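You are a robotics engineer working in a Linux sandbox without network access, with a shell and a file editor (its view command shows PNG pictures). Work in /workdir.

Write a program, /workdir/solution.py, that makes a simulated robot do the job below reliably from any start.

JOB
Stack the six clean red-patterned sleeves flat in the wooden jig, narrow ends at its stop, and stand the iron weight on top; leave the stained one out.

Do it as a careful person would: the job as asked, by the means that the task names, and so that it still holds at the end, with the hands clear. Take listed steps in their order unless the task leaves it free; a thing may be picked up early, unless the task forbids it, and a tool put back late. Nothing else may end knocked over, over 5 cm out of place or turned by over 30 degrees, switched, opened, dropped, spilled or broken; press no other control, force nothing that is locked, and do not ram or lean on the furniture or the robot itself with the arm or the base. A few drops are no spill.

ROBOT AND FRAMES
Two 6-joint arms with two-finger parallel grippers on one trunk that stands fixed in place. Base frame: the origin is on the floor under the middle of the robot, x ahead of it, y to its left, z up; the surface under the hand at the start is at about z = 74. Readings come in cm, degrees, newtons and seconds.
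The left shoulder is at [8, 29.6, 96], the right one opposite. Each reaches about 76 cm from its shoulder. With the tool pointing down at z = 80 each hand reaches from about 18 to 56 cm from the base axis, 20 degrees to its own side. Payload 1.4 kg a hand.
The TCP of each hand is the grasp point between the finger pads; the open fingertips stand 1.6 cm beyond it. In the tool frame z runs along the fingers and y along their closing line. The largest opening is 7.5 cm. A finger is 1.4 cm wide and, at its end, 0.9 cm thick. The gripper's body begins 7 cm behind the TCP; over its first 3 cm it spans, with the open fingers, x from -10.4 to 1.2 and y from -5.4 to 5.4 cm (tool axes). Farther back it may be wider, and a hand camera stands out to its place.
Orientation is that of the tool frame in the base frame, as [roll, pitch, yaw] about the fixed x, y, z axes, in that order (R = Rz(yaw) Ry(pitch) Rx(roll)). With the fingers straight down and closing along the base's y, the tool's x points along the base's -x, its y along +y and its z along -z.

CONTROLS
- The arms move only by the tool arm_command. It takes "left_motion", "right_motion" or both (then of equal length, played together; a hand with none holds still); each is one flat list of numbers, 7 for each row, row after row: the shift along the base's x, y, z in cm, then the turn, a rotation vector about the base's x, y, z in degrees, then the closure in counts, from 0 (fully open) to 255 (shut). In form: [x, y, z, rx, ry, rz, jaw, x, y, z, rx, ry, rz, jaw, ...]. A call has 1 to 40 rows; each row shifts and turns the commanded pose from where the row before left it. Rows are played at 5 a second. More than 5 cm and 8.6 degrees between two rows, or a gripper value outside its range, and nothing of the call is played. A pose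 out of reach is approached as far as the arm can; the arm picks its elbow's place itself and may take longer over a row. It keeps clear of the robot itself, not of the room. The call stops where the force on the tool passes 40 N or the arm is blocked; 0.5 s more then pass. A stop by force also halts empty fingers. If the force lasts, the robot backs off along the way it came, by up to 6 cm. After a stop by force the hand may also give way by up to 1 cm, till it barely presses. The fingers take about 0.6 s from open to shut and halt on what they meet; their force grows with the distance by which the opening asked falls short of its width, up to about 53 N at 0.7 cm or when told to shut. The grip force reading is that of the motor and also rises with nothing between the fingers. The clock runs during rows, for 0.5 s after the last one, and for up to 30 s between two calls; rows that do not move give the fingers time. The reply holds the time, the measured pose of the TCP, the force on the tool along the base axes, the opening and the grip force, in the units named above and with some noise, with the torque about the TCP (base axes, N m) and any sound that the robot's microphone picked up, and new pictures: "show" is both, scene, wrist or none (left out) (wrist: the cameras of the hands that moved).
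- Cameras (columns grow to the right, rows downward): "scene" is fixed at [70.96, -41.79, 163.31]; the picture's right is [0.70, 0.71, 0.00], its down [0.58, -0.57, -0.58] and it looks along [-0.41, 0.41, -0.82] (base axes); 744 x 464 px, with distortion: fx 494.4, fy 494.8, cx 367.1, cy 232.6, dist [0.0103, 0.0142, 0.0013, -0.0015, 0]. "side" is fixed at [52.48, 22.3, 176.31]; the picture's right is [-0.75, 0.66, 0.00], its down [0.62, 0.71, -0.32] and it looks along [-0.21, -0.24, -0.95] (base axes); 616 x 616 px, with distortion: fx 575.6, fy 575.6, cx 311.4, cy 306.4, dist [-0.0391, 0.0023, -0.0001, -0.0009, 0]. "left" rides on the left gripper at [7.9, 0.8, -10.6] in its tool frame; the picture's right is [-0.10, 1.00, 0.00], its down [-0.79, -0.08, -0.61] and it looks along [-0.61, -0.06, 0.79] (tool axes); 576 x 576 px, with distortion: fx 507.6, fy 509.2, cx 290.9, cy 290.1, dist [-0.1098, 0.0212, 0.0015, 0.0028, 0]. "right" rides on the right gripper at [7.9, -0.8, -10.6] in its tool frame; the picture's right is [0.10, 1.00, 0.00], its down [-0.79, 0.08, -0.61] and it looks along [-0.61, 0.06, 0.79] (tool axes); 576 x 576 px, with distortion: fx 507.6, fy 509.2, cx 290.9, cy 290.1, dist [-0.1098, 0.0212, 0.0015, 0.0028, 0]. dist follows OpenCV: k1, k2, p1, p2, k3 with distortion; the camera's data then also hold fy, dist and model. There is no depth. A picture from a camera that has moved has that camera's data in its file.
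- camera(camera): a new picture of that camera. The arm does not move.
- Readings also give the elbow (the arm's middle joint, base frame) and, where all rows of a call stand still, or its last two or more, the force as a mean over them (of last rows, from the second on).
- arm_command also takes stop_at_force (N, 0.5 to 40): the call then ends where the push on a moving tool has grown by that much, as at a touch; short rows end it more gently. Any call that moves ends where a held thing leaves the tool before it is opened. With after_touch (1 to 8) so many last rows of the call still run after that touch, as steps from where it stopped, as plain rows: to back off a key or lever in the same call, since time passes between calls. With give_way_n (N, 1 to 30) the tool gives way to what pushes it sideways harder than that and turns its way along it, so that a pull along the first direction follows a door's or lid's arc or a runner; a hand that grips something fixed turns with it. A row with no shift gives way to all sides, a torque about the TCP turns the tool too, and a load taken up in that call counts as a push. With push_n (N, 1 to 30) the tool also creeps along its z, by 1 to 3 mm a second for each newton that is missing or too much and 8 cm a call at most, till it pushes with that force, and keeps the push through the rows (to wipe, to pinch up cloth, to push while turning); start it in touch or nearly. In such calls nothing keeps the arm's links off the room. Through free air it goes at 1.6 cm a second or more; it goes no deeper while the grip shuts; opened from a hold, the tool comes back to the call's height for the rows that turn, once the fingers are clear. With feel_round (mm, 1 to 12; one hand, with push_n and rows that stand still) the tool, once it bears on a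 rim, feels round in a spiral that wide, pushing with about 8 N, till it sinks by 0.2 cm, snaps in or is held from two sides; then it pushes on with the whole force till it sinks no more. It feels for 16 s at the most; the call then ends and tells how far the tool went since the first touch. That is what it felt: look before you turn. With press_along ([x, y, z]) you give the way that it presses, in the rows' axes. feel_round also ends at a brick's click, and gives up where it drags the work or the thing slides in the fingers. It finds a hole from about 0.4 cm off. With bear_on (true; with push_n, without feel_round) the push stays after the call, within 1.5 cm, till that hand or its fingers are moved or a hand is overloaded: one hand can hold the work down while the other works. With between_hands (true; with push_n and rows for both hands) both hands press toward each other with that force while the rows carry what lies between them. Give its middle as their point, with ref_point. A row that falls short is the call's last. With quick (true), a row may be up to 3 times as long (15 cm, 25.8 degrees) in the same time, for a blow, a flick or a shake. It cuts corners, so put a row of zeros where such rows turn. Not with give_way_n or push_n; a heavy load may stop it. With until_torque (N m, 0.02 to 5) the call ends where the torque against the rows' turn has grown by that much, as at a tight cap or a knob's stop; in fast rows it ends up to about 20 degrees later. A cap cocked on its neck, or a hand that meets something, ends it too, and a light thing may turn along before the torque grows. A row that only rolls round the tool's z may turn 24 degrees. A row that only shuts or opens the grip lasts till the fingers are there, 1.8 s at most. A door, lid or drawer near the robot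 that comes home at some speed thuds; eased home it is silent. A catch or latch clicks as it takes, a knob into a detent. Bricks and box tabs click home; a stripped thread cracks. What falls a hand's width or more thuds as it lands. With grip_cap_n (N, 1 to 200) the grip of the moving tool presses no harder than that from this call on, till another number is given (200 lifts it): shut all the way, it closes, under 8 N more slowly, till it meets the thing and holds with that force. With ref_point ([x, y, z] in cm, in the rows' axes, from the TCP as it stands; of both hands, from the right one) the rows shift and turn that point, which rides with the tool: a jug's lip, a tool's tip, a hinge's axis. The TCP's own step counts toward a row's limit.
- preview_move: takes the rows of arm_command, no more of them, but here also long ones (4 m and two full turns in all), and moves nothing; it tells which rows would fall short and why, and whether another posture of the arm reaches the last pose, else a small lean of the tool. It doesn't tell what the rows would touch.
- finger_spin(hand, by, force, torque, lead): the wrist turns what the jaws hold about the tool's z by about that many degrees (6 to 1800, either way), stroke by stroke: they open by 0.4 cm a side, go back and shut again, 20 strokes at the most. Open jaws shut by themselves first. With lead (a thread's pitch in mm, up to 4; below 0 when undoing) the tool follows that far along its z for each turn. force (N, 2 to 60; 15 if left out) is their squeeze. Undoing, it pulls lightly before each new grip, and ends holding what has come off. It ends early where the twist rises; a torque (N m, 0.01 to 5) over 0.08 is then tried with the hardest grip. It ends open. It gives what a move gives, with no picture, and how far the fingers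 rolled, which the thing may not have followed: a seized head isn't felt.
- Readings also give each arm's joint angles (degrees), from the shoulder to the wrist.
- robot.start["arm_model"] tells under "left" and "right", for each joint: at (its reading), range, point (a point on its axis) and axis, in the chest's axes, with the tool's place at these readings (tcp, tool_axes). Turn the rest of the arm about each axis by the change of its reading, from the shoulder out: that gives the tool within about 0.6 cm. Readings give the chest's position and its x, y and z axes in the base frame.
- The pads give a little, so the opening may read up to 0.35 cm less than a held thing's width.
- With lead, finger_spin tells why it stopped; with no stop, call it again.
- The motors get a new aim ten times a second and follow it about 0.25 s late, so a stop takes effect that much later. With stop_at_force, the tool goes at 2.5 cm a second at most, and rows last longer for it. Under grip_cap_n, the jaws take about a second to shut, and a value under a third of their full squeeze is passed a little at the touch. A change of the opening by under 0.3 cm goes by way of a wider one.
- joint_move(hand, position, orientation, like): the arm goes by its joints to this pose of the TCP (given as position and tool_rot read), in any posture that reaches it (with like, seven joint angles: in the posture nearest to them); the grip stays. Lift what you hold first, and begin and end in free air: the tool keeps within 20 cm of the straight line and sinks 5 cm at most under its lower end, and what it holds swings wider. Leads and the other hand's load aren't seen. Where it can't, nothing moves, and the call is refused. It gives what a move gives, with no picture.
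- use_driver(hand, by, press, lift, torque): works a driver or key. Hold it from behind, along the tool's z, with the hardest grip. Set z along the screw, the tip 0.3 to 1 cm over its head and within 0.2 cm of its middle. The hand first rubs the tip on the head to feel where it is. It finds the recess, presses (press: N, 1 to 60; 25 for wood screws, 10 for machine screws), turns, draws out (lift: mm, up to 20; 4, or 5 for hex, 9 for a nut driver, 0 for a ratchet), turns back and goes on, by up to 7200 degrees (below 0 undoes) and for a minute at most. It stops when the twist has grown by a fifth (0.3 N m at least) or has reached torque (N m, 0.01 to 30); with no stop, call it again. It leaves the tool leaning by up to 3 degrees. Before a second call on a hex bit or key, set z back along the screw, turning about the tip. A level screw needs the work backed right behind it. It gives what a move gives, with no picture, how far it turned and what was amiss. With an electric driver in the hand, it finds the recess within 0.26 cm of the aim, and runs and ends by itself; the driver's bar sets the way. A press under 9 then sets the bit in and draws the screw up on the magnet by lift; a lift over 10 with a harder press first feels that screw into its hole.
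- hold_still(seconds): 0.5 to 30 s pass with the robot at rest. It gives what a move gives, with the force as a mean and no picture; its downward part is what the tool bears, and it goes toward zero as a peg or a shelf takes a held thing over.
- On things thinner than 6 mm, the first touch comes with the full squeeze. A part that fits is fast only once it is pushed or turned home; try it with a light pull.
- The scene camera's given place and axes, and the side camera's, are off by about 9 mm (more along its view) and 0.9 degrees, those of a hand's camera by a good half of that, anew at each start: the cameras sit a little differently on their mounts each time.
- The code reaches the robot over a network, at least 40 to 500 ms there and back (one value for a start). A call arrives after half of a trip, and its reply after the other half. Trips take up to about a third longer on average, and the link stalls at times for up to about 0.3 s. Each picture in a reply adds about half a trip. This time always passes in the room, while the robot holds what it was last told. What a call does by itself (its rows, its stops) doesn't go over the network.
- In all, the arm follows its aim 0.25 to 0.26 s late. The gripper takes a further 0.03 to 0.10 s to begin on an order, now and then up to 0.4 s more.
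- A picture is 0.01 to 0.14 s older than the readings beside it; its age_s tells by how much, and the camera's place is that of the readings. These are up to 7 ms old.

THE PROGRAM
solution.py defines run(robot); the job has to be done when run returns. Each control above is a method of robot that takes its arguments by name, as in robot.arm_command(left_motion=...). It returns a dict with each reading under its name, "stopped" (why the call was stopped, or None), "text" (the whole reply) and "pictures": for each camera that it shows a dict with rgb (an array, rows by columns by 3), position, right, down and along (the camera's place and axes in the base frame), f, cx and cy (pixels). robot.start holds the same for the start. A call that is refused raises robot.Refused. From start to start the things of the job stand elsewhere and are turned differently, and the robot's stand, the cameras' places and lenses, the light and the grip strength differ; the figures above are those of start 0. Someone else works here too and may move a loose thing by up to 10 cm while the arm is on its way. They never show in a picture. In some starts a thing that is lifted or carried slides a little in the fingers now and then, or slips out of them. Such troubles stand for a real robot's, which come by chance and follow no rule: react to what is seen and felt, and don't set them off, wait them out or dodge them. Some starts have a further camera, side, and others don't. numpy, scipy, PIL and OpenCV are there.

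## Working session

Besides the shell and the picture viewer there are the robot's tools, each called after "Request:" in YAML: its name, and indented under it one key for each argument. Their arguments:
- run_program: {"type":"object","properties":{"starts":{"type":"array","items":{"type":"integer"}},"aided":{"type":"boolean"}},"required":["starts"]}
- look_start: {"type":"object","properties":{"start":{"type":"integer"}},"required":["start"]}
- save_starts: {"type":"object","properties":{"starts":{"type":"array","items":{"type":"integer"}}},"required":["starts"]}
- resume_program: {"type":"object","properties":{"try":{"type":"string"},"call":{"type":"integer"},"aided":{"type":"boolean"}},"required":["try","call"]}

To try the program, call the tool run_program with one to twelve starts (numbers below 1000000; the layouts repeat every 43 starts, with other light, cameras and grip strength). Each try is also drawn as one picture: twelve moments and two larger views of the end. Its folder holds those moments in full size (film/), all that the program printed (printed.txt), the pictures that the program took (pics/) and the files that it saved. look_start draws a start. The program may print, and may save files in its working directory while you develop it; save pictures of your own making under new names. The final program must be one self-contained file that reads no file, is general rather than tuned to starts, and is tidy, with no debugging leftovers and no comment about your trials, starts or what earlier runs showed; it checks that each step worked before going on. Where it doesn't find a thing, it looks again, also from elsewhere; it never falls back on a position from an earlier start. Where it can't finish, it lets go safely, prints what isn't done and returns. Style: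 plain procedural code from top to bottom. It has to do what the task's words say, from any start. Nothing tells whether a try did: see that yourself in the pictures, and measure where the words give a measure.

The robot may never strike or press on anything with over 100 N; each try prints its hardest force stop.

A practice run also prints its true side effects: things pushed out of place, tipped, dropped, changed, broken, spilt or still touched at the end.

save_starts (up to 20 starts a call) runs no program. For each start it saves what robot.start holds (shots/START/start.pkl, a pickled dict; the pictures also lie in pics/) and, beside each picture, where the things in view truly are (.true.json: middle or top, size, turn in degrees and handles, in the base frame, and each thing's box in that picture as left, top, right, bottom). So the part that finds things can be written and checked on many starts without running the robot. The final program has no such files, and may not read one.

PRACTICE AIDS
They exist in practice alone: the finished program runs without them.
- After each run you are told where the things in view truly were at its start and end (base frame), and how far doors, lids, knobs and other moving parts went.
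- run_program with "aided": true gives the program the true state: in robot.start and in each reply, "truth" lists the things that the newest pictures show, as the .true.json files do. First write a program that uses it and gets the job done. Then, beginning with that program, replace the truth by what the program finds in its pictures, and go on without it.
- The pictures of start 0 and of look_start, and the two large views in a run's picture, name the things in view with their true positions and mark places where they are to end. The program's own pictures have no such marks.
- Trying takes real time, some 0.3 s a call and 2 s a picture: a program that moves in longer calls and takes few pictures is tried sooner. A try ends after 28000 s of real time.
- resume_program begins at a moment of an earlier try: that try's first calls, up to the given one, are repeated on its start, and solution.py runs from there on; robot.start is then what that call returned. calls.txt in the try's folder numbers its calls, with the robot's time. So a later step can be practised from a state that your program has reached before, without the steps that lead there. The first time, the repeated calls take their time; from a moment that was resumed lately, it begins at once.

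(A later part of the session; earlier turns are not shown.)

```bash
cd /workdir && cat dev/p1.py
```

```text
import itertools

import cv2
import numpy as np
from scipy.ndimage import gaussian_filter1d, map_coordinates
from scipy.optimize import least_squares
from scipy.spatial.transform import Rotation

# Lengths are in cm and angles in degrees. A flat pose is (x, y, yaw).
DEBUG, TILT = [], []  #D
TABLE, WOOD, PAPER, DARK = range(4)
TOP = 74.0
DECK = TOP + 1.0
FENCE_TOP = DECK + 2.1
FENCES = np.array([(2.2, 9.8), (18.6, 26.2)])
RAILS = (4.0, 11.0, 18.0, 24.4)
WEIGHT = [(3.1, 0, 1.6), (0.7, 1.6, 3.0), (1.3, 3.0, 4.6)]  # radius, bottom and top of its disc, neck and knob
KNOB = np.array([0, 0, 3.7])
ROW = 16.5 + 7 * np.arange(7)  # from the jig along the rails: the overlapping sleeves, the topmost first
PARKING, STATION = 16.0, 30.5  # likewise: places for the stained sleeve, and for those beyond the right arm's reach
DOWN = np.diag([-1.0, 1.0, -1.0])
RAKE, EDGE_YAW = -15, -7  # the fingers' slant in the plane of their pads, and the direction of a sleeve's near edge
SCOOP_GAP, HELD = 3.4, 0.06


# ---------------------------------------------------------------- geometry

def turn(x=0.0, y=0.0, z=0.0):
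    return Rotation.from_euler("xyz", [x, y, z], degrees=True).as_matrix()


def spin(vector):
    return Rotation.from_rotvec(vector, degrees=True).as_matrix()


def rotvec(axes):
    return Rotation.from_matrix(axes).as_rotvec(degrees=True)


def unit(v):
    return v / np.maximum(np.linalg.norm(v, axis=-1, keepdims=True), 1e-9)


def ramp(value, low, high):
    return np.clip((value - low) / (high - low), 0, 1)


def span(half, step):
    return np.arange(-round(half / step), round(half / step) + 1) * step


def outof(pose, points):
    """Points given in a flat pose's frame, in the frame around it."""
    return np.asarray(points, float) @ turn(z=pose[2]).T + [pose[0], pose[1], 0]


def into(pose, points):
    return (np.asarray(points, float) - [pose[0], pose[1], 0]) @ turn(z=pose[2])


def relative(frame, pose):
    """A flat pose as seen from another."""
    return np.r_[into(frame, [pose[0], pose[1], 0])[:2], pose[2] - frame[2]]


def absolute(frame, pose):
    return np.r_[outof(frame, [pose[0], pose[1], 0])[:2], pose[2] + frame[2]]


def solid(pose, x, right, left, low, high, kind):
    """A prism between two x, with the y of its right and left sides at each of them."""
    corners = [(x[0], right[0], 0), (x[1], right[1], 0), (x[1], left[1], 0), (x[0], left[0], 0)]
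    return {"corners": outof(pose, corners), "low": low, "high": high, "kind": kind}


def fixtures(jig):
    """The jig's board, stop and four fences, then the rails; the origin is the middle of the stop's inner face."""
    parts = [solid(jig, (-1.1, 28.2), (-5.25, -8.0), (5.25, 8.0), TOP, DECK, WOOD),
             solid(jig, (-0.9, 0), (-3, -3), (3, 3), DECK, FENCE_TOP, WOOD)]
    for x in FENCES:
        inner = 3.45 + 0.12 * x
        parts += [solid(jig, x, inner, inner + 0.9, DECK, FENCE_TOP, WOOD), solid(jig, x, -inner - 0.9, -inner, DECK, FENCE_TOP, WOOD)]
    return parts + [solid(jig, (x - 0.72, x + 0.72), (9.55, 9.55), (65.6, 65.6), TOP, DECK - 0.1, WOOD) for x in RAILS]


def sleeve(pose, height=DECK, margin=0.0):
    """A sleeve; its origin is the middle of its narrow end."""
    half = np.array([3.15, 6.95]) + margin
    return solid(pose, (-0.25 - margin, 27.0 + margin), -half, half, height - 0.02, height, PAPER)


def first_hit(origin, rays, solids):
    """For each ray the index of the solid that it meets first, or -1."""
    nearest, index = np.full(len(rays), np.inf), np.full(len(rays), -1)
    for k, part in enumerate(solids):
        corners = part["corners"]
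        normals = np.vstack([np.cross(np.roll(corners, -1, 0) - corners, [0, 0, 1]), [0, 0, 1], [0, 0, -1]])
        room = np.r_[(normals[:4] * corners).sum(1), part["high"], -part["low"]] - normals @ origin
        rate = rays @ normals.T + 1e-12
        enter = np.where(rate < 0, room / rate, 0).max(1)
        hit = (enter < np.where(rate > 0, room / rate, np.inf).min(1)) & (enter < nearest)
        nearest[hit], index[hit] = enter[hit], k
    return index


# ---------------------------------------------------------------- pictures

def materials(rgb):
    """How much each pixel looks like table, wood, paper or dark metal, with the table as the reference colour."""
    smooth = cv2.GaussianBlur(rgb.astype(np.float32), (0, 0), 0.8)
    level = np.log(smooth + 4)
    spots = cv2.blur(level, (9, 9))[::4, ::4].reshape(-1, 3)
    greenness = spots @ [-0.7, 1, -0.3]
    r, g, b = np.moveaxis(level - np.median(spots[greenness > np.percentile(greenness, 92)], 0), 2, 0)
    table = ramp(r - g, 0.26, 0.1) * ramp(b - g, 0.25, 0.15) * ramp(smooth[..., 0], 235, 205)
    wood = np.maximum(ramp(r - g, 0.15, 0.4), ramp(smooth[..., 0], 240, 250)) * ramp(b - g, 0.02, -0.1)
    rest = (1 - table) * (1 - wood)
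    paper = rest * ramp(r, 0.2, 0.7)
    return np.array([table, wood, paper, np.maximum(rest - paper, ramp(g, -0.65, -1.0))], np.float32)


def project(view, points):
    lens = view["lens"]
    c = (points - view["place"]) @ view["axes"]
    x, y = (np.clip(c[..., k] / np.maximum(c[..., 2], 0.5), -1.5, 1.5) for k in (0, 1))
    k1, k2, p1, p2, k3 = lens.get("dist", np.zeros(5))
    r = x * x + y * y
    gain = 1 + r * (k1 + r * (k2 + r * k3))
    u = x * gain + 2 * p1 * x * y + p2 * (r + 2 * x * x)
    v = y * gain + 2 * p2 * x * y + p1 * (r + 2 * y * y)
    return np.stack([lens["cx"] + lens["f"] * u, lens["cy"] + lens.get("fy", lens["f"]) * v], -1)


def new_view(picture):
    """A picture with its camera's pose, its materials, and the two maps that step up at wood and at paper."""
    maps = materials(picture["rgb"])
    return {"lens": picture, "maps": maps, "steps": {WOOD: (1 + maps[WOOD] - maps[TABLE]) / 2, PAPER: maps[PAPER]},
            "free": np.pad(np.ones(np.array(maps[0].shape) - 8, np.uint8), 4), "place": np.array(picture["position"], float),
            "axes": np.array([picture["right"], picture["down"], picture["along"]], float).T}


def mask_fingers(view, tcp, axes, gap):
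    sections = [(0.8, -0.8, 1.8, 0.5), (1.0, -2.8, -1.0, 1.0), (1.3, -5, -3.4, 1.7), (1.3, -9, -7.0, 3.4)]
    for side, k in itertools.product((-1, 1), range(3)):
        corners = [(x, side * (gap / 2 + y), z) for front, back, z, thick in sections[k:k + 2] for x, y in ((front, -0.12), (front, thick), (back, -0.12))]
        cv2.fillConvexPoly(view["free"], cv2.convexHull(project(view, np.array(corners) @ axes.T + tcp).astype(np.int32)), 0)
    view["free"][int(project(view, axes @ [1.3, 0, -6.4] + tcp)[1]):] = 0


def sample(image, uv):
    return map_coordinates(image, [uv[..., 1], uv[..., 0]], order=1, mode="nearest", output=float)


def shows(view, points):
    return sample(view["free"], project(view, points)) > 0.9


def sample_steps(steps, kinds, uv):
    values = np.zeros(uv.shape[:-1])
    for kind, image in steps.items():
        values[kinds == kind] = sample(image, uv[kinds == kind])
    return values


def outline(view, solids, wanted, spacing=0.33):
    """Points on the wanted solids' edges where two materials should meet, with normals toward the paper or the wood."""
    points, tangents, owners = [], [], []
    for k in wanted:
        part = solids[k]
        for a, b in zip(part["corners"], np.roll(part["corners"], -1, 0)):
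            count = int(np.linalg.norm(b - a) / spacing) + 1
            for z in [part["high"]] + [part["low"]] * (part["kind"] == WOOD):
                points += list(a + np.outer((np.arange(count) + 0.5) / count, b - a) + [0, 0, z])
                tangents += [b - a] * count
                owners += [k] * count
    points, tangents, owners = np.array(points), unit(np.array(tangents)), np.array(owners)
    rays = unit(points - view["place"])
    across = unit(np.cross(rays, tangents))
    hits = np.array([first_hit(view["place"], rays + side * 0.002 * across, solids) for side in (-1, 1)])
    before, after = np.array([part["kind"] for part in solids] + [TABLE])[hits]
    keep = (before != after) & (hits == owners).any(0) & (rays @ view["axes"][:, 2] > 0.55)
    normals = unit(project(view, points + 0.02 * tangents) - project(view, points))[:, ::-1] * [-1, 1] * np.sign(after - before)[:, None]
    return {"points": points[keep], "normals": normals[keep], "kinds": np.maximum(before, after)[keep], "owners": owners[keep]}


def search(view, edges, pose, grids, gap):
    """The flat pose on a grid around this one at which the edges agree best with the view."""
    steps = {kind: cv2.GaussianBlur(image, (0, 0), gap / 2) for kind, image in view["steps"].items()}
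    local, offset, best = into(pose, edges["points"]), gap * edges["normals"][:, None], (-np.inf, pose)
    for dy, dyaw in itertools.product(*grids[1:]):
        tries = pose + np.array([(dx, dy, dyaw) for dx in grids[0]])
        uv = project(view, outof((0, tries[0, 1], tries[0, 2]), local)[:, None] + tries * [1, 0, 0])
        rise = sample_steps(steps, edges["kinds"], uv + offset) - sample_steps(steps, edges["kinds"], uv - offset)
        score = (rise * np.abs(rise) * sample(view["free"], uv)).sum(0)
        if score.max() > best[0]:
            best = score.max(), tries[score.argmax()]
    return best[1]


def nearest_edges(view, edges, uv, reach):
    """How far along its normal each edge shows in the view, and how clearly."""
    blur = 1.5 + reach / 10
    margin = int(3 * blur)
    offsets = np.arange(-reach - margin, reach + margin + 1)
    line = uv[:, None] + offsets[:, None] * edges["normals"][:, None]
    rise = 2.5 * blur * gaussian_filter1d(sample_steps(view["steps"], edges["kinds"], line), blur, order=1) * sample(view["free"], line)
    offsets, rise = offsets[margin:-margin], rise[:, margin:-margin]
    k = np.clip((rise * (1 - 0.3 * (offsets / reach) ** 2)).argmax(1), 1, len(offsets) - 2)
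    a, b, c = (rise[np.arange(len(k)), k + j] for j in (-1, 0, 1))
    return offsets[k] + 0.5 * np.clip((a - c) / np.minimum(a - 2 * b + c, -1e-6), -1, 1), b


def shifted(view, pivot, change):
    rotation = spin(change[3:6])
    return dict(view, place=rotation @ (view["place"] - pivot) + pivot + change[:3], axes=rotation @ view["axes"])


def fit(view, pivot, doubt, reaches, solids, wanted, first=(0,) * 6, pose=None):
    """Fit the view's camera, and with a pose also the sleeve that lies there, to the edges in the picture.

    From a first guess on, the camera shifts and turns about the pivot within about doubt (cm, degrees). Returns that change, the
    sleeve's pose, the number of edge points found on the solids, and the share found of those on the solids and on the sleeve."""
    x, sigma = np.r_[first, np.zeros(3)], np.r_[np.repeat(doubt, 3), 1.0, 1.0, 3.0]
    start = np.zeros(3) if pose is None else pose
    extra = [] if pose is None else [len(solids)]
    for reach in reaches:
        now = shifted(view, pivot, x)
        edges = outline(now, solids + [sleeve(start + x[6:], DECK + 0.03)][:len(extra)], list(wanted) + extra)
        uv = project(now, edges["points"])
        offset, clear = nearest_edges(now, edges, uv, reach)
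        own, local, weight = edges["owners"] == len(solids), into(start + x[6:], edges["points"]), 1.0 * (clear > 0.4)

        def misses(x):
            points = np.where(own[:, None], outof(start + x[6:], local), edges["points"])
            return weight * (((project(shifted(view, pivot, x), points) - uv) * edges["normals"]).sum(1) - offset)

        def costs(x, scale=0.25 * reach + 0.5):
            miss = misses(x) / scale
            return np.r_[scale * np.sign(miss) * np.sqrt(np.log1p(miss ** 2)), 1.5 * x / sigma]

        x = least_squares(costs, x, max_nfev=10).x
    found, expected = (weight > 0) & (np.abs(misses(x)) < 2.5), shows(now, edges["points"])
    shares = [(found & part).sum() / max((expected & part).sum(), 12) for part in (~own, own)]
    if DEBUG: DEBUG[0](shifted(view, pivot, x), edges, found)  #D
    return x[:6], start + x[6:], (found & ~own).sum(), shares


def find_mount(picture, tcp, axes, gap):
    """Place and axes of a hand's camera in the tool frame, corrected by where the fingertips show."""
    view = new_view(picture)
    dark = -np.log(cv2.GaussianBlur(picture["rgb"].astype(np.float32), (0, 0), 0.8).max(2) + 10)
    view["steps"] = {DARK: -np.exp(-dark)}
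    chain = np.array([(-0.55, 0.06, 1.36), (0.6, 0.06, 1.5), (0.6, 0.37, 1.5), (0.6, 0.68, -0.35)]) + [0, gap / 2, 0]
    along = np.concatenate([k + (np.arange(n) + 0.5) / n for k, n in enumerate((8, 5, 8))])
    side = np.repeat([-1, 1], len(along))[:, None]

    def pixels(shift, ahead=0.0):
        points = np.tile(np.transpose([np.interp(along + ahead, range(4), c) for c in chain.T]), (2, 1))
        return project(view, (points * np.where([0, 1, 0], side, 1) - shift) @ axes.T + tcp)

    uv = pixels(np.zeros(3))
    edges = {"normals": unit(pixels(np.zeros(3), 0.02) - uv)[:, ::-1] * [-1, 1] * side, "kinds": np.full(len(uv), DARK)}
    tries = np.array(list(itertools.product(span(56, 2), repeat=2)))
    for finger in np.split(np.arange(len(uv)), 2):
        inner, outer = (sample(dark, uv[finger] + tries[:, None] + s * edges["normals"][finger]) for s in (2.5, -2.5))
        uv[finger] += tries[(np.clip(inner - outer, -0.5, 0.5).mean(1) - 0.5 * inner.std(1)).argmax()]
    shift = least_squares(lambda s: (pixels(s) - uv).ravel(), np.zeros(3)).x
    for reach in (5, 3):
        uv = pixels(shift)
        offset, _ = nearest_edges(view, edges, uv, reach)
        shift = least_squares(lambda s: ((pixels(s) - uv) * edges["normals"]).sum(1) - offset, shift, loss="soft_l1", f_scale=0.5).x
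    return axes.T @ (view["place"] - tcp) + shift, axes.T @ view["axes"]


def blot(view, pose):
    """The area of solid brown that the view shows on a sleeve."""
    x, y = np.meshgrid(np.arange(1, 26, 0.25), span(6, 0.25))
    points = outof(pose, np.dstack([x, y, np.full_like(x, DECK)]))
    brown = (sample(view["maps"][WOOD], project(view, points)) > 0.5) & shows(view, points) & (np.abs(y) < 2 + 0.12 * x)
    return cv2.erode(brown.astype(np.uint8), np.ones((5, 5))).sum() / 16


def ring(radius, height, count=24):
    angles = np.arange(count) * 2 * np.pi / count
    return np.stack([radius * np.cos(angles), radius * np.sin(angles), np.full(count, height)], 1)


def spot_weight(view, around, room, step=0.7):
    """The foot of the weight, searched within this room of a point at the same height, and how well it matches (0 to 1)."""
    feet = np.add(around, [(x, y, 0) for x in span(room[0], step) for y in span(room[1], step)])
    inside, outside = np.vstack([ring(2.5, 1.6, 12), ring(1.3, 1.6, 6), ring(0.6, 4.6, 3)]), ring(4.3, 0.8, 16)
    score = np.zeros(len(feet))
    for points, wanted in ((inside, view["maps"][DARK]), (outside, 1 - view["maps"][DARK])):
        uv = project(view, feet[:, None] + points)
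        seen = sample(view["free"], uv)
        score += (sample(wanted, uv) * seen).sum(1) / np.maximum(seen.sum(1), 0.7 * len(points))
    return feet[score.argmax()], score.max() - 1


def fit_weight(view, foot):
    """Shift the weight, upright or leaning on something, until its silhouette covers the iron in the view.

    Returns its knob, and the share of the silhouette that is iron."""
    gain = (2 * view["maps"][DARK] - 1) * view["free"]

    def covered(middle, axes):
        mask = np.zeros(gain.shape, np.uint8)
        for radius, low, high in WEIGHT:
            uv = project(view, middle + (np.vstack([ring(radius, low), ring(radius, high)]) - KNOB / 3) @ axes.T)
            cv2.fillConvexPoly(mask, cv2.convexHull(np.round(16 * uv).astype(np.int32)), 1, shift=4)
        return gain[mask > 0]

    sight, best = unit(foot - view["place"]), (-np.inf, None, 0)
    steps = np.array([view["axes"][:, 0], np.cross(sight, view["axes"][:, 0]), 2 * sight])
    for tilt in [np.zeros(3), *ring(28, 0, 12)]:
        middle, axes = foot + KNOB / 3, spin(tilt)
        for size, step in itertools.product((0.4, 0.4, 0.4, 0.4, 0.2, 0.2, 0.2, 0.1, 0.1, 0.05), steps):
            middle = max((middle + s * size * step for s in (0, -1, 1)), key=lambda middle: covered(middle, axes).sum())
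        pixels = covered(middle, axes)
        if DEBUG: TILT.append((pixels.sum(), tilt, middle))  #D
        score = pixels.sum() * (0.975 if tilt.any() else 1)
        if score > best[0]:
            best = score, middle + axes @ KNOB * 2 / 3, (pixels > 0).sum() / (len(pixels) + 1)
    return best[1:]
```

```bash
cd /workdir && cat dev/dbg.py dev/p2.py
```

```text
np.set_printoptions(precision=2, suppress=True, linewidth=190)  #D
LAST, COUNT = [None], [0]  #D
def note(*a): print(*a, file=open('log.txt', 'a'), flush=True)  #D
def keep(view, edges, found): LAST[0] = view, edges, found  #D
DEBUG.append(keep)  #D
def snap(tag, marks=()):  #D
    view, edges, found = LAST[0]; im = view['lens']['rgb'][..., ::-1].copy(); vis = shows(view, edges['points'])  #D
    for k, (u, v) in enumerate(project(view, edges['points'])):  #D
        if vis[k]: cv2.circle(im, (int(u * 8), int(v * 8)), 12, (255, 0, 0) if found[k] else (0, 0, 255), -1, cv2.LINE_AA, 3)  #D
    for u, v in project(view, np.reshape(marks, (-1, 3))): cv2.circle(im, (int(u), int(v)), 2, (255, 0, 255), -1)  #D
    COUNT[0] += 1; cv2.imwrite('v%02d_%s.jpg' % (COUNT[0], tag), im)  #D
TRUE = {}  #D
def truth(robot, tag='', lo=-99, hi=99):  #D
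    if 'truth' not in robot.start: return  #D
    def poses(rep):  #D
        out = []  #D
        for t in {tuple(t['centre']): t for t in rep['truth'] if 'sleeve' in t['name']}.values():  #D
            c = np.array(t['corners']); k = int(np.argmin([np.linalg.norm(c[i] - c[(i + 1) % 4]) for i in range(4)]))  #D
            a, b = (c[k] + c[(k + 1) % 4]) / 2, (c[(k + 2) % 4] + c[(k + 3) % 4]) / 2  #D
            out.append((np.r_[a[:2], np.degrees(np.arctan2(*(b - a)[1::-1]))], t['top_z'], t['name'][0]))  #D
        return sorted(out, key=lambda o: o[0][1])  #D
    if 'J' not in TRUE: TRUE['J'] = poses(robot.start)[0][0] * [1, 1, 0] + [0.15, -16.5, 0]  #D
    rep = robot.camera(camera='side' if 'side' in robot.start['pictures'] else 'scene')  #D
    note('     TRUE', tag, *['%s%s z%.1f' % (n if n == 's' else '', relative(TRUE['J'], p).round(1), z - 75) for p, z, n in poses(rep) if lo < p[1] - TRUE['J'][1] < hi])  #D
DUMPS = [0]  #D
def dump(arm, job):  #D
    import pickle; DUMPS[0] += 1  #D
    a = {k: v for k, v in arm.items() if k != 'robot'}; a['reply'] = {'pictures': {k: dict(v) for k, v in a['reply'].get('pictures', {}).items()}}  #D
    pickle.dump((a, job), open('d%02d.pkl' % DUMPS[0], 'wb')); note('   dump', DUMPS[0])  #D
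def held(arm, job, tag, near=None):  #D
    robot = arm['robot']  #D
    if 'truth' not in robot.start: return  #D
    if 'J' not in TRUE: truth(robot)  #D
    rep = robot.camera(camera='side' if 'side' in robot.start['pictures'] else 'scene')  #D
    tip = tip_of(arm, job['jig']); ts = [t for t in rep['truth'] if 'sleeve' in t['name']]  #D
    t = min(ts, key=lambda t: np.linalg.norm((into(TRUE['J'], t['centre']) - [0, 0, 75] - tip - [-1, 4, 0]) * [1, 1, 3]))  #D
    c = into(TRUE['J'], t['corners']) - [0, 0, 75]  #D
    note('     HELD', tag, 'tip', tip.round(1), 'NF', c[0].round(1), 'NN', c[1].round(1), 'WN', c[2].round(1), 'WF', c[3].round(1), 'C', (into(TRUE['J'], t['centre']) - [0, 0, 75]).round(1))  #D
def wtruth(robot, job, arm=None):  #D
    if 'truth' not in robot.start: return  #D
    if 'J' not in TRUE: truth(robot)  #D
    rep = robot.camera(camera='scene')  #D
    for t in rep['truth']:  #D
        if 'weight' in t['name']: note('     WEIGHT', np.array(t['centre']), 'jig', into(TRUE['J'], t['centre']), {k: v for k, v in t.items() if 'tilt' in k or 'top' in k}, '' if arm is None else ('tcp-knob', arm['place'] - t['centre'] - [0, 0, 1.4])); break  #D
def wsnap(view, foot):  #D
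    im = view['lens']['rgb'][..., ::-1].copy()  #D
    for r, lo, hi in WEIGHT:  #D
        for z in (lo, hi):  #D
            for u, v in project(view, foot + ring(r, z)): cv2.circle(im, (int(u), int(v)), 1, (255, 0, 255), -1)  #D
    COUNT[0] += 1; cv2.imwrite('v%02d_weight.jpg' % COUNT[0], np.hstack([im, cv2.cvtColor((255 * view['maps'][DARK] * view['free']).astype(np.uint8), cv2.COLOR_GRAY2BGR)]))  #D


# ---------------------------------------------------------------- arms

class Unfinished(Exception):
    """A step failed although it was tried again."""


JOINTS = [0, 1, 3, 4, 5, 6]
PLAY = np.array([0.3, 1.45, 1.15, 0.75, 0.85, 0.55])


def forward(arm, q):
    """Pose of the TCP at these joint angles, and how it changes with each of them."""
    model, axes, shift, joints = arm["model"], np.eye(3), arm["chest"], []
    for angle, j in zip(q, JOINTS):
        point, axis = axes @ model["point"][j] + shift, axes @ model["axis"][j]
        joints.append((point, axis))
        step = spin(axis * (angle - model["at"][j]))
        axes, shift = step @ axes, step @ (shift - point) + point
    tcp = axes @ model["tcp"] + shift
    points, lines = np.array(joints).transpose(1, 0, 2)
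    return tcp, axes @ np.transpose(model["tool_axes"]), np.vstack([np.radians(np.cross(lines, tcp - points).T), lines.T])


def inverse(arm, place, axes, q):
    """Joint angles for a pose, starting from q, and what is left of the distance to it."""
    low, high = np.array(arm["model"]["range"])[JOINTS].T
    for _ in range(25):
        tcp, now, jacobian = forward(arm, q)
        error = np.r_[place - tcp, rotvec(axes @ now.T)]
        if np.abs(error).max() < 0.005:
            break
        step = np.linalg.solve(jacobian.T @ jacobian + 1e-4 * np.eye(6), jacobian.T @ error)
        q = np.clip(q + step / max(1, np.abs(step).max() / 20), low, high)
    return q, np.abs(error).max()


def believe(arm, bias):
    """Take the joints to stand this far from their motors' readings."""
    arm["bias"] = bias
    arm["place"], arm["axes"], _ = forward(arm, arm["motors"] + bias)


def read(arm, reply):
    name = arm["name"]
    place, axes = np.array(reply[name + "_position"], float), turn(*reply[name + "_tool_rot"])
    arm["motors"] = inverse(arm, place, axes, np.array(reply[name + "_joint angles"], float)[JOINTS])[0]
    arm["gap"], arm["force"], arm["reply"] = reply[name + "_finger_gap"], np.array(reply[name + "_force"], float), reply
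    believe(arm, arm["bias"])


def new_arm(robot, name, home):
    arm = {"name": name, "robot": robot, "model": robot.start["arm_model"][name], "chest": np.array(robot.start["chest position"], float),
           "opening": 7.5, "lead": np.array([-PLAY, PLAY]), "bias": np.zeros(6), "mount": None, "located": False, "level": 0.3}
    read(arm, robot.start)
    arm["aim"], arm["home"] = (arm["place"], arm["axes"]), (np.array(home, float), DOWN)
    return arm


def learn(arm, way, moved):
    """Note how far each joint has stayed behind its aim: a small surprise is friction, a large one a load, which acts both ways."""
    lag = inverse(arm, *arm["aim"], arm["motors"])[0] - arm["motors"]
    change = lag - np.where(way > 0, arm["lead"][1], arm["lead"][0])
    driven = moved | (way * change > 0)
    change = np.where(driven, change, lag - np.clip(lag, *arm["lead"]))
    friction = np.clip(change, -0.3 - 0.5 * PLAY, 0.3 + 0.5 * PLAY)
    arm["lead"] = arm["lead"] + change - friction + friction * driven * np.where([way < 0, way > 0], 0.8, 0.15)


def move(arm, poses, opening=None, step=3.0, rest=1, free=True, **options):
    """Take the TCP through the poses on straight lines, aiming each joint past its goal by its friction.

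    In free air, where the arm comes to rest teaches how much that friction is, and a stopped move is finished slowly.
    Tells whether all rows were played; if not, the hand steps away from the robot's body if that was in the way, and the aim is taken anew."""
    arm["opening"] = arm["opening"] if opening is None else opening
    counts = 255 * (1 - arm["opening"] / 7.5)
    origin, before, (aim, aim_axes) = arm["place"], arm["motors"], arm["aim"]
    lead = np.clip(inverse(arm, aim, aim_axes, before)[0] - before, *arm["lead"])
    place, axes, rows, passed, way = arm["place"], arm["axes"], [], [], np.zeros(6)
    q = anchor = before + arm["bias"]
    for k, (goal, goal_axes) in enumerate(poses):
        swing = rotvec(goal_axes @ axes.T)
        n = int(max(np.linalg.norm(goal - place) / step, np.linalg.norm(swing) / (2.5 * step))) + 1
        for s in np.arange(1, n + 1) / n:
            q = inverse(arm, place + s * (goal - place), spin(s * swing) @ axes, q)[0]
            moving = np.abs(q - anchor) > 0.08
            way, anchor = np.where(moving, np.sign(q - anchor), way), np.where(moving, q, anchor)
            lead = np.where(way > 0, arm["lead"][1], np.where(way < 0, arm["lead"][0], 0.6 * lead + 0.4 * arm["lead"].mean(0)))
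            target, target_axes, _ = forward(arm, q - arm["bias"] + lead)
            row = np.r_[target - aim, rotvec(target_axes @ aim_axes.T)]
            parts = int(max(np.linalg.norm(row[:3]) / 4.9, np.linalg.norm(row[3:]) / 8.4)) + 1
            rows += [[*(row / parts), counts]] * parts
            passed.append((place + (s - 0.5 / n) * (goal - place), k))
            aim, aim_axes = target, target_axes
        place, axes = goal, goal_axes
    rows += [[0, 0, 0, 0, 0, 0, counts]] * rest
    for k in range(0, len(rows), 40):
        chosen = {key: value for key, value in options.items() if key != "show" or k + 40 >= len(rows)}
        reply = arm["robot"].arm_command(**{arm["name"] + "_motion": np.ravel(rows[k:k + 40]).tolist()}, **chosen)
        stopped, short = bool(reply["stopped"]), "out of reach" in reply["text"]
        if stopped or short:
            break
    if short and "body" in reply["text"] and reply[arm["name"] + "_position"][2] > DECK + 6:
        reply = arm["robot"].arm_command(**{arm["name"] + "_motion": [3, 0, 0, 0, 0, 0, counts] + [0, 0, 0, 0, 0, 0, counts] * 2})
        note('   BACKOFF', reply['text'][-150:])  #D
    read(arm, reply)
    missing, loaded = np.linalg.norm(place - arm["place"]), arm["gap"] > arm["opening"] + 1
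    arm["aim"] = aim, aim_axes
    if len(poses): note('  mv', arm["name"][0], 't %.1f' % reply['t'], 'err', arm['place'] - poses[-1][0], rotvec(arm['axes'] @ poses[-1][1].T), 'F', arm['force'], 'gap', arm['gap'], reply['stopped'] or '')  #D
    if stopped or short or free and rest and missing > 2.5 and not loaded:
        arm["aim"] = forward(arm, arm["motors"] + (0 if stopped else lead))[:2]
        if stopped: note('   ROWS', np.array(rows[k:k + 6]), reply[arm["name"] + "_joint angles"], reply["text"][:900])  #D
        note('   RESYNC', round(missing, 2), [l for l in reply['text'].split('\n') if 'reach' in l or 'commanded' in l])  #D
    elif free and rest:
        learn(arm, way, way * (arm["motors"] - before) > 0.15)
    if stopped and free and passed and missing > 3:
        if "stop_at_force" in options and missing > np.linalg.norm(place - origin) - 1:
            raise Unfinished("the %s arm is blocked" % arm["name"])
        k = min(passed, key=lambda point: np.linalg.norm(point[0] - arm["place"]))[1]
        return move(arm, poses[k:], step=1, rest=rest, **dict(options, stop_at_force=30))
    return not (stopped or short)


def arrive(arm, pose, within, **options):
    """Move to a pose, and again while the arm comes to rest too far from it."""
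    for _ in range(4):
        move(arm, [pose], **options)
        if np.linalg.norm(arm["place"] - pose[0]) < within:
            break


def tip_at(frame, point, tilt, gap=0.0):
    """The TCP pose that puts the right-hand fingertip at a point of a flat frame (z above the deck), the tool tilted from straight down."""
    axes = turn(z=frame[2] + tilt[2]) @ turn(x=tilt[0]) @ turn(y=tilt[1]) @ DOWN
    return outof(frame, point) + [0, 0, DECK] - axes @ [0, -gap / 2, 1.6], axes


def tip_of(arm, frame, gap=0.0):
    return into(frame, arm["place"] + arm["axes"] @ [0, -gap / 2, 1.6]) - [0, 0, DECK]


def touch(arm, frame, point, tilt, gap=0.0):
    """Lower the fingertip toward this point, and on past it, until something holds it up. Returns its height there."""
    for depth in point[2] - np.array([0, 0.5, 1.0]):
        move(arm, [tip_at(frame, (point[0], point[1], depth), tilt, gap)], step=1, free=False)
        level = tip_of(arm, frame, gap)[2]
        note('   touch', tip_of(arm, frame, gap) - [point[0], point[1], 0], depth)  #D
        if level > depth + 0.3:
            break
    return level


def give(arm, way):
    """How far the soft joints let a fingertip go along each axis, for each cm that it is pushed up while it slides this way."""
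    rates = forward(arm, arm["motors"])[2][:3]
    sideways = rates[:2] @ (PLAY * rates[2]) / (PLAY @ rates[2] ** 2)
    return np.r_[sideways * (0.65 - 0.5 * unit(way) @ outward(arm, arm["place"])), 1]


def from_shoulder(arm, point):
    return (point - arm["chest"] - arm["model"]["point"][0]) * [1, 1, 0]


def outward(arm, point):
    return unit(from_shoulder(arm, point))


def bearing(arm, point):
    return np.degrees(np.arctan2(*outward(arm, point)[1::-1]))


def reaches(arm, pose, spare=2.5):
    return inverse(arm, pose[0] + spare * outward(arm, pose[0]), pose[1], arm["motors"])[1] < 0.05


def withdraw(arm):
    """Straight up, then back to the arm's resting place."""
    if np.linalg.norm(arm["place"] - arm["home"][0]) > 4:
        lift = arm["place"] + [0, 0, max(0, DECK + 10 - arm["place"][2])] - outward(arm, arm["place"])
        move(arm, [(lift, arm["axes"]), arm["home"]], rest=0)


def scene_view(robot):
    return new_view(robot.camera(camera="scene")["pictures"]["scene"])


def hand_view(arm):
    """What the hand's camera shows now, placed where the arm is believed to be."""
    name = arm["name"]
    picture = arm["reply"].get("pictures", {}).get(name) or arm["robot"].camera(camera=name)["pictures"][name]
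    if arm["mount"] is None:
        arm["mount"] = find_mount(picture, *forward(arm, arm["motors"])[:2], arm["gap"])
    view = dict(new_view(picture), place=arm["place"] + arm["axes"] @ arm["mount"][0], axes=arm["axes"] @ arm["mount"][1])
    mask_fingers(view, arm["place"], arm["axes"], arm["gap"])
    return view


def correct(arm, change):
    q = inverse(arm, arm["place"] + change[:3], spin(change[3:]) @ arm["axes"], arm["motors"] + arm["bias"])[0]
    believe(arm, q - arm["motors"])
```

```bash
cd /workdir && cat dev/p3.py
```

```text
# ---------------------------------------------------------------- looking

def things(job, without=None, margin=1.0):
    """The fixtures and the paper that may hide them; the sleeves on the rails are drawn larger by the margin."""
    parts = fixtures(job["jig"]) + [sleeve(pose, DECK, margin) for k, pose in job["row"].items() if k != without]
    return parts + [solid(job["jig"], (0, 30), (-4, -8.3), (4, 8.3), DECK, DECK + 0.2, PAPER)] * (job["stacked"] > 0)


def fixed_edges(job):
    return range(len(fixtures(job["jig"])))


def new_job(jig):
    """The jig, and where on the rails beside it to look for the sleeves, the topmost first."""
    return {"jig": jig, "row": {k: absolute(jig, (0.2, y, 0)) for k, y in enumerate(ROW)}, "stacked": 0, "doubt": 8, "skim": 0.17}


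def survey(view):
    """Where the scene camera sees the jig with the row of sleeves."""
    jig = np.array([28.0, -17.0, 0.0])
    for grids, gap in (([span(18, 1), span(25, 1), span(12, 4)], 3), ([span(1, 0.25), span(1, 0.25), span(3, 0.5)], 1.5)):
        solids = things(new_job(jig), margin=0)
        jig = search(view, outline(view, solids, range(len(solids)), 1.5), jig, grids, gap)
    return jig


def find_camera(view, arm, job, share, depth):
    """The change of the hand's believed pose that fits the view to the fixtures; None if they aren't recognised.

    It is sought ever farther off, in as many searches as depth; a hand that is not yet located is also tried tilted each way."""
    solids, centre, best = things(job, margin=0), np.r_[arm["place"][:2], 0], (0, None)
    edges = outline(view, solids, range(len(solids)), 0.8)
    searches = [(0, 1, 0, 7, 0.5), (1.5, 0.3, 0, 7, 0.7), (5, 0.5, 4, 12, 1.5)]
    searches, tilts = (searches[:depth], [np.zeros(3)]) if arm["located"] else (searches[2:], [np.zeros(3), *ring(5, 0, 6)])
    for (room, step, yaw, gap, doubt), tilt in itertools.product(searches, tilts):
        seen = search(shifted(view, arm["place"], np.r_[0, 0, 0, tilt]), edges, centre, [span(room, step), span(room, step), span(yaw, 4)], gap)
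        first = np.r_[(centre - seen)[:2], 0, rotvec(turn(z=-seen[2]) @ spin(tilt))]
        ranges = [reach for reach in (30, 18, 10, 6, 4) if reach < 40 * doubt]
        change, _, count, shares = fit(view, arm["place"], (doubt, 3 * doubt), ranges, things(job), fixed_edges(job), first)
        note('   cam', first[[0, 1, 5]], change, count, round(shares[0], 2))  #D
        likely = np.linalg.norm(arm["place"] + change[:3] - forward(arm, arm["motors"])[0]) < job["doubt"]
        if likely and count > 1.1 * best[0] and count >= 40 and shares[0] > share:
            best = count, change
            if shares[0] > 0.85:
                break
    return best[1]


def look(arm, job, share=0.65, depth=3):
    """Correct the arm's bias by its camera's picture. Returns the corrected view, or None."""
    view = hand_view(arm)
    dump(arm, job)  #D
    change = find_camera(view, arm, job, share, depth)
    if change is None:
        snap('nolook')  #D
        return None
    view = shifted(view, arm["place"], change)
    correct(arm, change)
    arm["located"] = True
    return view


def look_at_jig(arm, job, x=8, pitch=0, heights=(9, 13, 17)):
    """Rise clear of the robot's body, and look along the jig from above this x."""
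    for height in heights:
        place, axes = tip_at(job["jig"], (x, -3, height), (40, pitch, -14))
        risen = arm["place"] + [0, 0, max(0, place[2] - arm["place"][2])], arm["axes"]
        view = look(arm, job) if move(arm, [risen, (place, axes)], 7.5, rest=2, show="wrist") else None
        if view is not None:
            return view
    raise Unfinished("the jig is not recognised")


def find_jig(right):
    """Find the jig from above, then place it where the right arm's readings have it."""
    seen = survey(scene_view(right["robot"]))
    look_at_jig(right, new_job(seen), heights=(13, 17, 21))
    shift = np.r_[(forward(right, right["motors"])[0] - right["place"])[:2], 0]
    correct(right, np.r_[shift, 0, 0, 0])
    job = dict(new_job(seen + shift), doubt=3.5, scene_shift=shift)
    move(right, [tip_at(job["jig"], (15, -7.5, 5), (61, RAKE, EDGE_YAW))], 2, rest=2, show="wrist")
    look(right, job, depth=2)
    job["bias at jig"] = right["bias"]
    return job


def find_sleeve(arm, job, k):
    """Look for sleeve k where it was last known, then from higher up and farther around. Notes its pose; returns the view."""
    middle = absolute(job["row"][k], (14, 0, 0))
    for height, grids, gap in ((9, (span(2.5, 0.25), span(3, 0.25), span(12, 1)), 6), (14, (span(6, 0.5), span(8, 0.5), span(32, 2)), 9),
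                               (19, (span(10, 0.5), span(14, 0.5), span(45, 3)), 9)):
        if arm["name"] == "right":
            spot = tip_at(middle * [1, 1, 0], (-5, -8 - (height - 9) / 2, height), (44, 0, -14))
        else:
            spot = tip_at(np.r_[middle[0], middle[1] - 1, min(bearing(arm, middle), -15)], (-9, 0, height + 1), (0, 0, 0))
        move(arm, [spot], 7.5, rest=2, show="wrist")
        view = look(arm, job) or hand_view(arm)
        solids = things(job, without=k)
        edges = outline(view, solids + [sleeve(job["row"][k], DECK + 0.03)], [len(solids)], 0.7)
        pose = absolute(search(view, edges, middle, grids, gap), (-14, 0, 0))
        change, pose, count, shares = fit(view, arm["place"], (0.3, 0.9), (10, 6, 4, 4), solids, fixed_edges(job), pose=pose)
        note('   sleeve', k, relative(job["jig"], pose), change, count, np.round(shares, 2), 'blot', blot(view, pose)); snap('sleeve%d' % k)  #D
        if min(shares) > 0.65:
            view = shifted(view, arm["place"], change)
            correct(arm, change)
            job["row"][k] = pose
            return view
    raise Unfinished("sleeve %d of the row is not found" % (k + 1))


# ---------------------------------------------------------------- sleeves

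def lift_off(arm, axes):
    """Raise the fingertips off a sleeve. If they have caught in it, open and shut them until they come loose."""
    low = arm["place"]
    for k, opening in enumerate((0, 1, 0, 2.5, 0, 5, 0, 7.5)):
        move(arm, [(low + [0, 0, 2.2 if k else 3], axes)], opening, step=2, rest=3 * (k > 0), free=False)
        if arm["place"][2] > low[2] + 1.3:
            return
        note('   HOOKED', opening)  #D
    raise Unfinished("the %s hand has caught in a sleeve" % arm["name"])


def drag(arm, start, goal, point, level, press):
    """Put the shut fingertips on a point of a sleeve at about this level, press, and slide it from one flat pose to another.

    The hand is turned to keep its camera off the robot's body, and presses less deep near the shoulder, where the arm is stiffer.
    Returns the share of the way that the fingertips made."""
    way = outof(goal, point) - outof(start, point)
    midway = outof(start, point) + way / 2
    inward = 1 if arm["name"] == "right" else -1
    heading = inward * max(inward * bearing(arm, midway), 75 * ramp(midway[0], 36.5, 26.5)) - start[2]
    press *= min(1, np.linalg.norm(from_shoulder(arm, midway)) / 39) ** 1.5
    for lean in range(8, 48, 8):
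        tilt = (0, -lean, heading)
        x, y, z = np.add(point, [0, 0, level]) + turn(z=heading) @ turn(y=-lean) @ [0.2, 0, 0]
        if all(reaches(arm, tip_at(pose, (x, y, z + 4), tilt)) for pose in (start, goal)):
            break
    note('   drag', relative(start, goal), point, tilt)  #D
    move(arm, [tip_at(start, (x, y, z + 5), tilt)], 0, rest=0)
    arrive(arm, tip_at(start, (x, y, z + arm["level"] + 1.4), tilt), 0.5)
    arm["level"] = touch(arm, start, (x, y, z + arm["level"] - 0.7), tilt) - z
    z += arm["level"]
    ahead, length = -press * give(arm, way), np.linalg.norm(way)
    origin, (x, y, _) = arm["place"], tip_of(arm, start)
    for share in (1, 1, 1, 1) if length < 4 else (0.2, 0.6, 1, 1):
        place, axes = tip_at(start + share * (goal - start), (x, y, z), tilt)
        sliding = move(arm, [(place + ahead, axes)], step=1.2, free=False) and tip_of(arm, start)[2] > z - 0.6
        short = (place - arm["place"]) * [1, 1, 0]
        note('     short', short, arm['force'])  #D
        snagged = np.linalg.norm(short) > 2.2 or np.linalg.norm(arm["force"][:2]) > 20
        if snagged or not sliding or share == 1 and np.linalg.norm(short) < 0.25 + 0.07 * length:
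            break
        ahead += 0.7 * short
    made = (arm["place"] - origin) @ way / length ** 2
    lift_off(arm, axes)
    return made


def slide(left, job, k, y):
    """Slide sleeve k along the rails in short legs, until it lies square and this far from the jig.

    It may swivel under the fingertips, so they press on the rail from which that would straighten it.
    They also work it a little toward the robot, away from what stands beyond its wide end. Once stuck, they press elsewhere."""
    jig, slack, stuck = job["jig"], 1, 0
    for _ in range(14):
        find_sleeve(left, job, k)
        start = relative(jig, job["row"][k])
        middle, yaw = outof(start, (14, 0, 0))[1], start[2]
        rest = abs(y - middle)
        if rest < 1.3 * slack and abs(yaw) < 6 * slack:
            withdraw(left)
            return
        slack += 0.3 * (rest < 4)
        way = np.copysign(max(rest / (rest // 10 + 1), abs(yaw) / 4 - 2.5), y - middle)
        inward = np.clip(start[0] + 0.8, -0.5, 0.7)
        rail = RAILS[2 if stuck % 2 or -30 < np.sign(way) * yaw < -8 else 1] + inward / 2
        crossing = start[1] + (rail - start[0]) * np.tan(np.radians(yaw))
        point = into(start, (rail, crossing + np.sign(way) * (1.5, 2.7, -1.2)[stuck % 3], 0))
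        goal = absolute(jig, (rail - inward - point[0], middle + way, 0))
        made = drag(left, job["row"][k], goal, point, 0, 0.9 if stuck else 1.2)
        job["row"][k] = job["row"][k] + min(made, 1) * (goal - job["row"][k])
        stuck += made < 0.4
        note('   made', round(made, 2), 'STUCK' * bool(made < 0.4))  #D
        truth(left["robot"], 'dragged', 8, 70)  #D
    raise Unfinished("sleeve %d of the row does not slide" % (k + 1))


def scoop_site(job, k):
    """Where the near edge of sleeve k crosses between the middle rails, and the yaw of a finger pad along that edge."""
    x, y, yaw = relative(job["jig"], absolute(job["row"][k], (15.5, -5.3, 0)))
    return absolute(job["jig"], (np.clip(x, 14.0, 15.4), y, 0)), EDGE_YAW + yaw


def scoop(arm, job, k):
    """Skim the lower finger over the table and under the edge of sleeve k, turn it flatter, shut and lift.

    Returns how far from its narrow end the sleeve is held, or None. After a miss it will skim lower, after a jam on the table higher."""
    site, yaw = scoop_site(job, k)
    upright, flat = (30, RAKE, yaw), (52, RAKE, yaw)
    held(arm, job, 'before')  #D
    move(arm, [tip_at(site, p, upright, SCOOP_GAP) for p in ((-0.5, -1.2, 4.5), (0, -0.7, 1.6))], SCOOP_GAP, step=2)
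    table = touch(arm, site, (0, -0.7, -1.4), upright, SCOOP_GAP)
    for y, z in ((-1.2, 0.28), (-0.4, 0.13), (0.4, 0.03), (1.5, 0)):
        move(arm, [tip_at(site, (0, y, table + job["skim"] + z), upright, SCOOP_GAP)], step=0.5, free=y < 1)
        note('   slid', tip_of(arm, site, SCOOP_GAP) - [0, 0, table])  #D
        if tip_of(arm, site, SCOOP_GAP)[1] < min(y - 1, -0.3):
            move(arm, [tip_at(site, (0, -2, z), upright, SCOOP_GAP) for z in (0.5, 4.5)], step=1.2, rest=0)
            job["skim"] += 0.08
            note('   JAM')  #D
            return None
    grip = tip_of(arm, job["row"][k], SCOOP_GAP)[0]
    move(arm, [tip_at(site, (0, 2.1, table + 1.0), flat, SCOOP_GAP)], step=1.2, rest=0)
    move(arm, [], 0, rest=4)
    note('   shut', round(grip, 2), tip_of(arm, job["row"][k]), arm["gap"])  #D
    job["row"][k] = job["row"][k] + [0, 1, 0]
    move(arm, [tip_at(site, p, flat) for p in ((0, 2.5, 4), (0, 0, 10))], step=2, rest=0)
    if arm["gap"] > HELD:
        return grip
    job["skim"] = max(0, job["skim"] - 0.06)
    return None


def bring(arm, job, k, grip):
    """Carry sleeve k to above the jig. If it slips out before that, note where it must have fallen and return False."""
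    believe(arm, job["bias at jig"])
    here, above = tip_of(arm, job["jig"]), np.array([grip + 4, 0.5, 13])
    count = int(here[1] / 10) + 1
    for share in np.arange(1, count + 1) / count:
        move(arm, [tip_at(job["jig"], here + share * (above - here), (52 + 20 * share, RAKE, EDGE_YAW))], step=2.5, rest=0)
        x, y, _ = tip_of(arm, job["jig"])
        if arm["gap"] <= HELD and y > 4:
            job["row"][k] = absolute(job["jig"], (x - grip, y + 6, 0))
            return False
    del job["row"][k]
    return True


def lay(arm, job, grip):
    """Bring the held sleeve down between the fences, a little back where they are wider apart, and slide it up to the stop.

    It keeps to the near side: an edge on a near fence can be tucked in, but paper pushed into a far fence kinks."""
    way = [(4, -3, 8.5, 72), (2.5, -5, 5.5, 67), (1.0, -4.0, 3.4, 63), (-0.4, -3.5, 2.5, 61), (-0.4, -6.8, 2.5, 61), (-0.4, -7.5, 5, 61)]
    way = [tip_at(job["jig"], (grip + x, y, z), (tilt, RAKE, EDGE_YAW)) for x, y, z, tilt in way]
    move(arm, way[:3], step=1.5)
    move(arm, way[3:4], step=0.8)
    held(arm, job, 'low %.2f' % arm['gap'])  #D
    move(arm, [], 2, rest=3)
    move(arm, way[4:], step=1.2, rest=2, show="wrist")
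    job["stacked"] += 1
    if look(arm, job, 0.87, depth=1) is not None:
        job["bias at jig"] = arm["bias"]
    truth(arm["robot"], 'laid', -99, 9)  #D


def paper_share(view, job, x, y, z):
    """The share of paper along lines of points in the jig's frame."""
    points = outof(job["jig"], np.stack(np.broadcast_arrays(x, y, z), -1))
    seen = shows(view, points)
    note('     seen', seen.sum(-1).ravel())  #D
    return (sample(view["maps"][PAPER], project(view, points)) * seen).sum(-1) / np.maximum(seen.sum(-1), 6)


def stack_faults(view, job):
    """How much of each fence's top is under paper, by side and end, and how far the paper stands out at the wide end.

    A raised corner seems to stand out too, so the part of that end counts that does so least."""
    x = np.linspace(*FENCES.T, 16, axis=1)
    covered = paper_share(view, job, x, np.reshape([-1, 1], (2, 1, 1)) * (3.85 + 0.12 * x), FENCE_TOP)
    lines = np.broadcast_arrays(np.arange(24, 34, 0.1), span(4, 1)[:, None], DECK + 0.04 * job["stacked"] + 0.15)
    ends = 24 + 0.1 * (sample(view["maps"][PAPER], project(view, outof(job["jig"], np.dstack(lines)))) > 0.5).sum(1)
    note('   faults', covered.ravel(), ends - 26.75)  #D
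    return covered, np.percentile(ends, 25) - 26.75


def on_stop(right, job):
    """Whether a narrow end has ridden up onto the stop."""
    share = paper_share(look_at_jig(right, job, 3, 22, (10, 13, 17)), job, -0.3, span(2.7, 0.3), FENCE_TOP)
    note('   on stop', share); snap('stop')  #D
    return share > 0.3


def tuck(arm, job, side, x, beyond):
    """Through the gap between the fences, push a sleeve's edge inward until it is this far beyond its place."""
    jig, tilt, edge = job["jig"], (0, -8, 0), 2.8 + 0.12 * x + 1.0 - beyond
    move(arm, [tip_at(jig, (15, side * 9, z), tilt) for z in (6, 1)], 0)
    deck = touch(arm, jig, (15, side * 9, -1.8), tilt) + DECK - TOP
    move(arm, [tip_at(jig, p, tilt) for p in ((15, side * 9, deck + 1), (x, side * 8.5, deck + 0.6))], step=1)
    for y in (edge + 1.2, edge):
        move(arm, [tip_at(jig, (x, side * y, deck + 0.5), tilt)], step=0.6)
    held(arm, job, 'tucked')  #D
    move(arm, [tip_at(jig, (x, side * (edge + 1.5), deck + z), tilt) for z in (1, 6)], step=2, rest=0)


def settle(right, job):
    """Check that the top sleeve lies flat between the fences and at the stop, and nudge it until it does."""
    jig, level, tucks, drags = job["jig"], 0.1 * job["stacked"], 0, 0
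    for _ in range(9):
        covered, gap = stack_faults(look_at_jig(right, job), job)
        snap('check')  #D
        if covered.max() > 0.3 + 0.05 * tucks:
            side, end = np.unravel_index(covered.argmax(), covered.shape)
            tuck(right, job, (-1, 1)[side], (12.3, 15.3)[end], 0.3 + 0.3 * tucks)
            tucks += 1
        elif on_stop(right, job):
            drag(right, jig, absolute(jig, (1.4, 0, 0)), (12, 0, 0), level, 0.7)
        elif gap > 0.5 + 0.25 * drags:
            drag(right, absolute(jig, (min(gap, 1.6), 0, 0)), absolute(jig, (-0.15, 0, 0)), (7 + 2 * (drags % 2), 0, 0), level, 0.7)
            drags += gap < 1.6
        else:
            return
        truth(right["robot"], 'nudged', -99, 9)  #D
    raise Unfinished("a sleeve does not lie flat at the stop")


def make_room(right, job):
    move(right, [tip_at(job["jig"], (8, -14, 14), (40, 0, -14))], 7.5, rest=0)


def awkward(right, job, k):
    """Whether sleeve k lies too far off, too much askew, or too near the jig or the stained sleeve to be scooped."""
    _, y, yaw = relative(job["jig"], absolute(job["row"][k], (14, 0, 0)))
    site, edge_yaw = scoop_site(job, k)
    far = y > 47 or y > STATION + 2.5 and not reaches(right, tip_at(site, (0, 2, -0.5), (30, RAKE, edge_yaw), SCOOP_GAP), 3.5)
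    return far or abs(yaw) > 15 or y < (PARKING + 11.5 if min(job["row"]) < k else PARKING - 1.5)


def stack_sleeve(right, left, job, k):
    """Take sleeve k to the jig, unless it is stained."""
    for attempt in range(10):
        if attempt in (4, 7) or awkward(right, job, k):
            make_room(right, job)
            slide(left, job, k, min(STATION, ROW[k]))
        if blot(find_sleeve(right, job, k), job["row"][k]) > 3.5:
            return
        grip = None if awkward(right, job, k) else scoop(right, job, k)
        if grip is not None and bring(right, job, k, grip):
            lay(right, job, grip)
            settle(right, job)
            return
    raise Unfinished("sleeve %d of the row could not be picked up" % (k + 1))


def stack_sleeves(right, left, job):
    """Stack the clean sleeves from the top of the row down. The stained one is slid off those under it, and back afterward."""
    left["home"] = np.array([32, job["jig"][1] + 54, 99]), DOWN
    withdraw(left)
    for k in range(len(ROW)):
        note('SLEEVE', k)  #D
        stack_sleeve(right, left, job, k)
        if k in job["row"] and k < len(ROW) - 1:
            make_room(right, job)
            slide(left, job, k, PARKING)
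    make_room(right, job)
    for k in job["row"]:
        slide(left, job, k, ROW[k])
```

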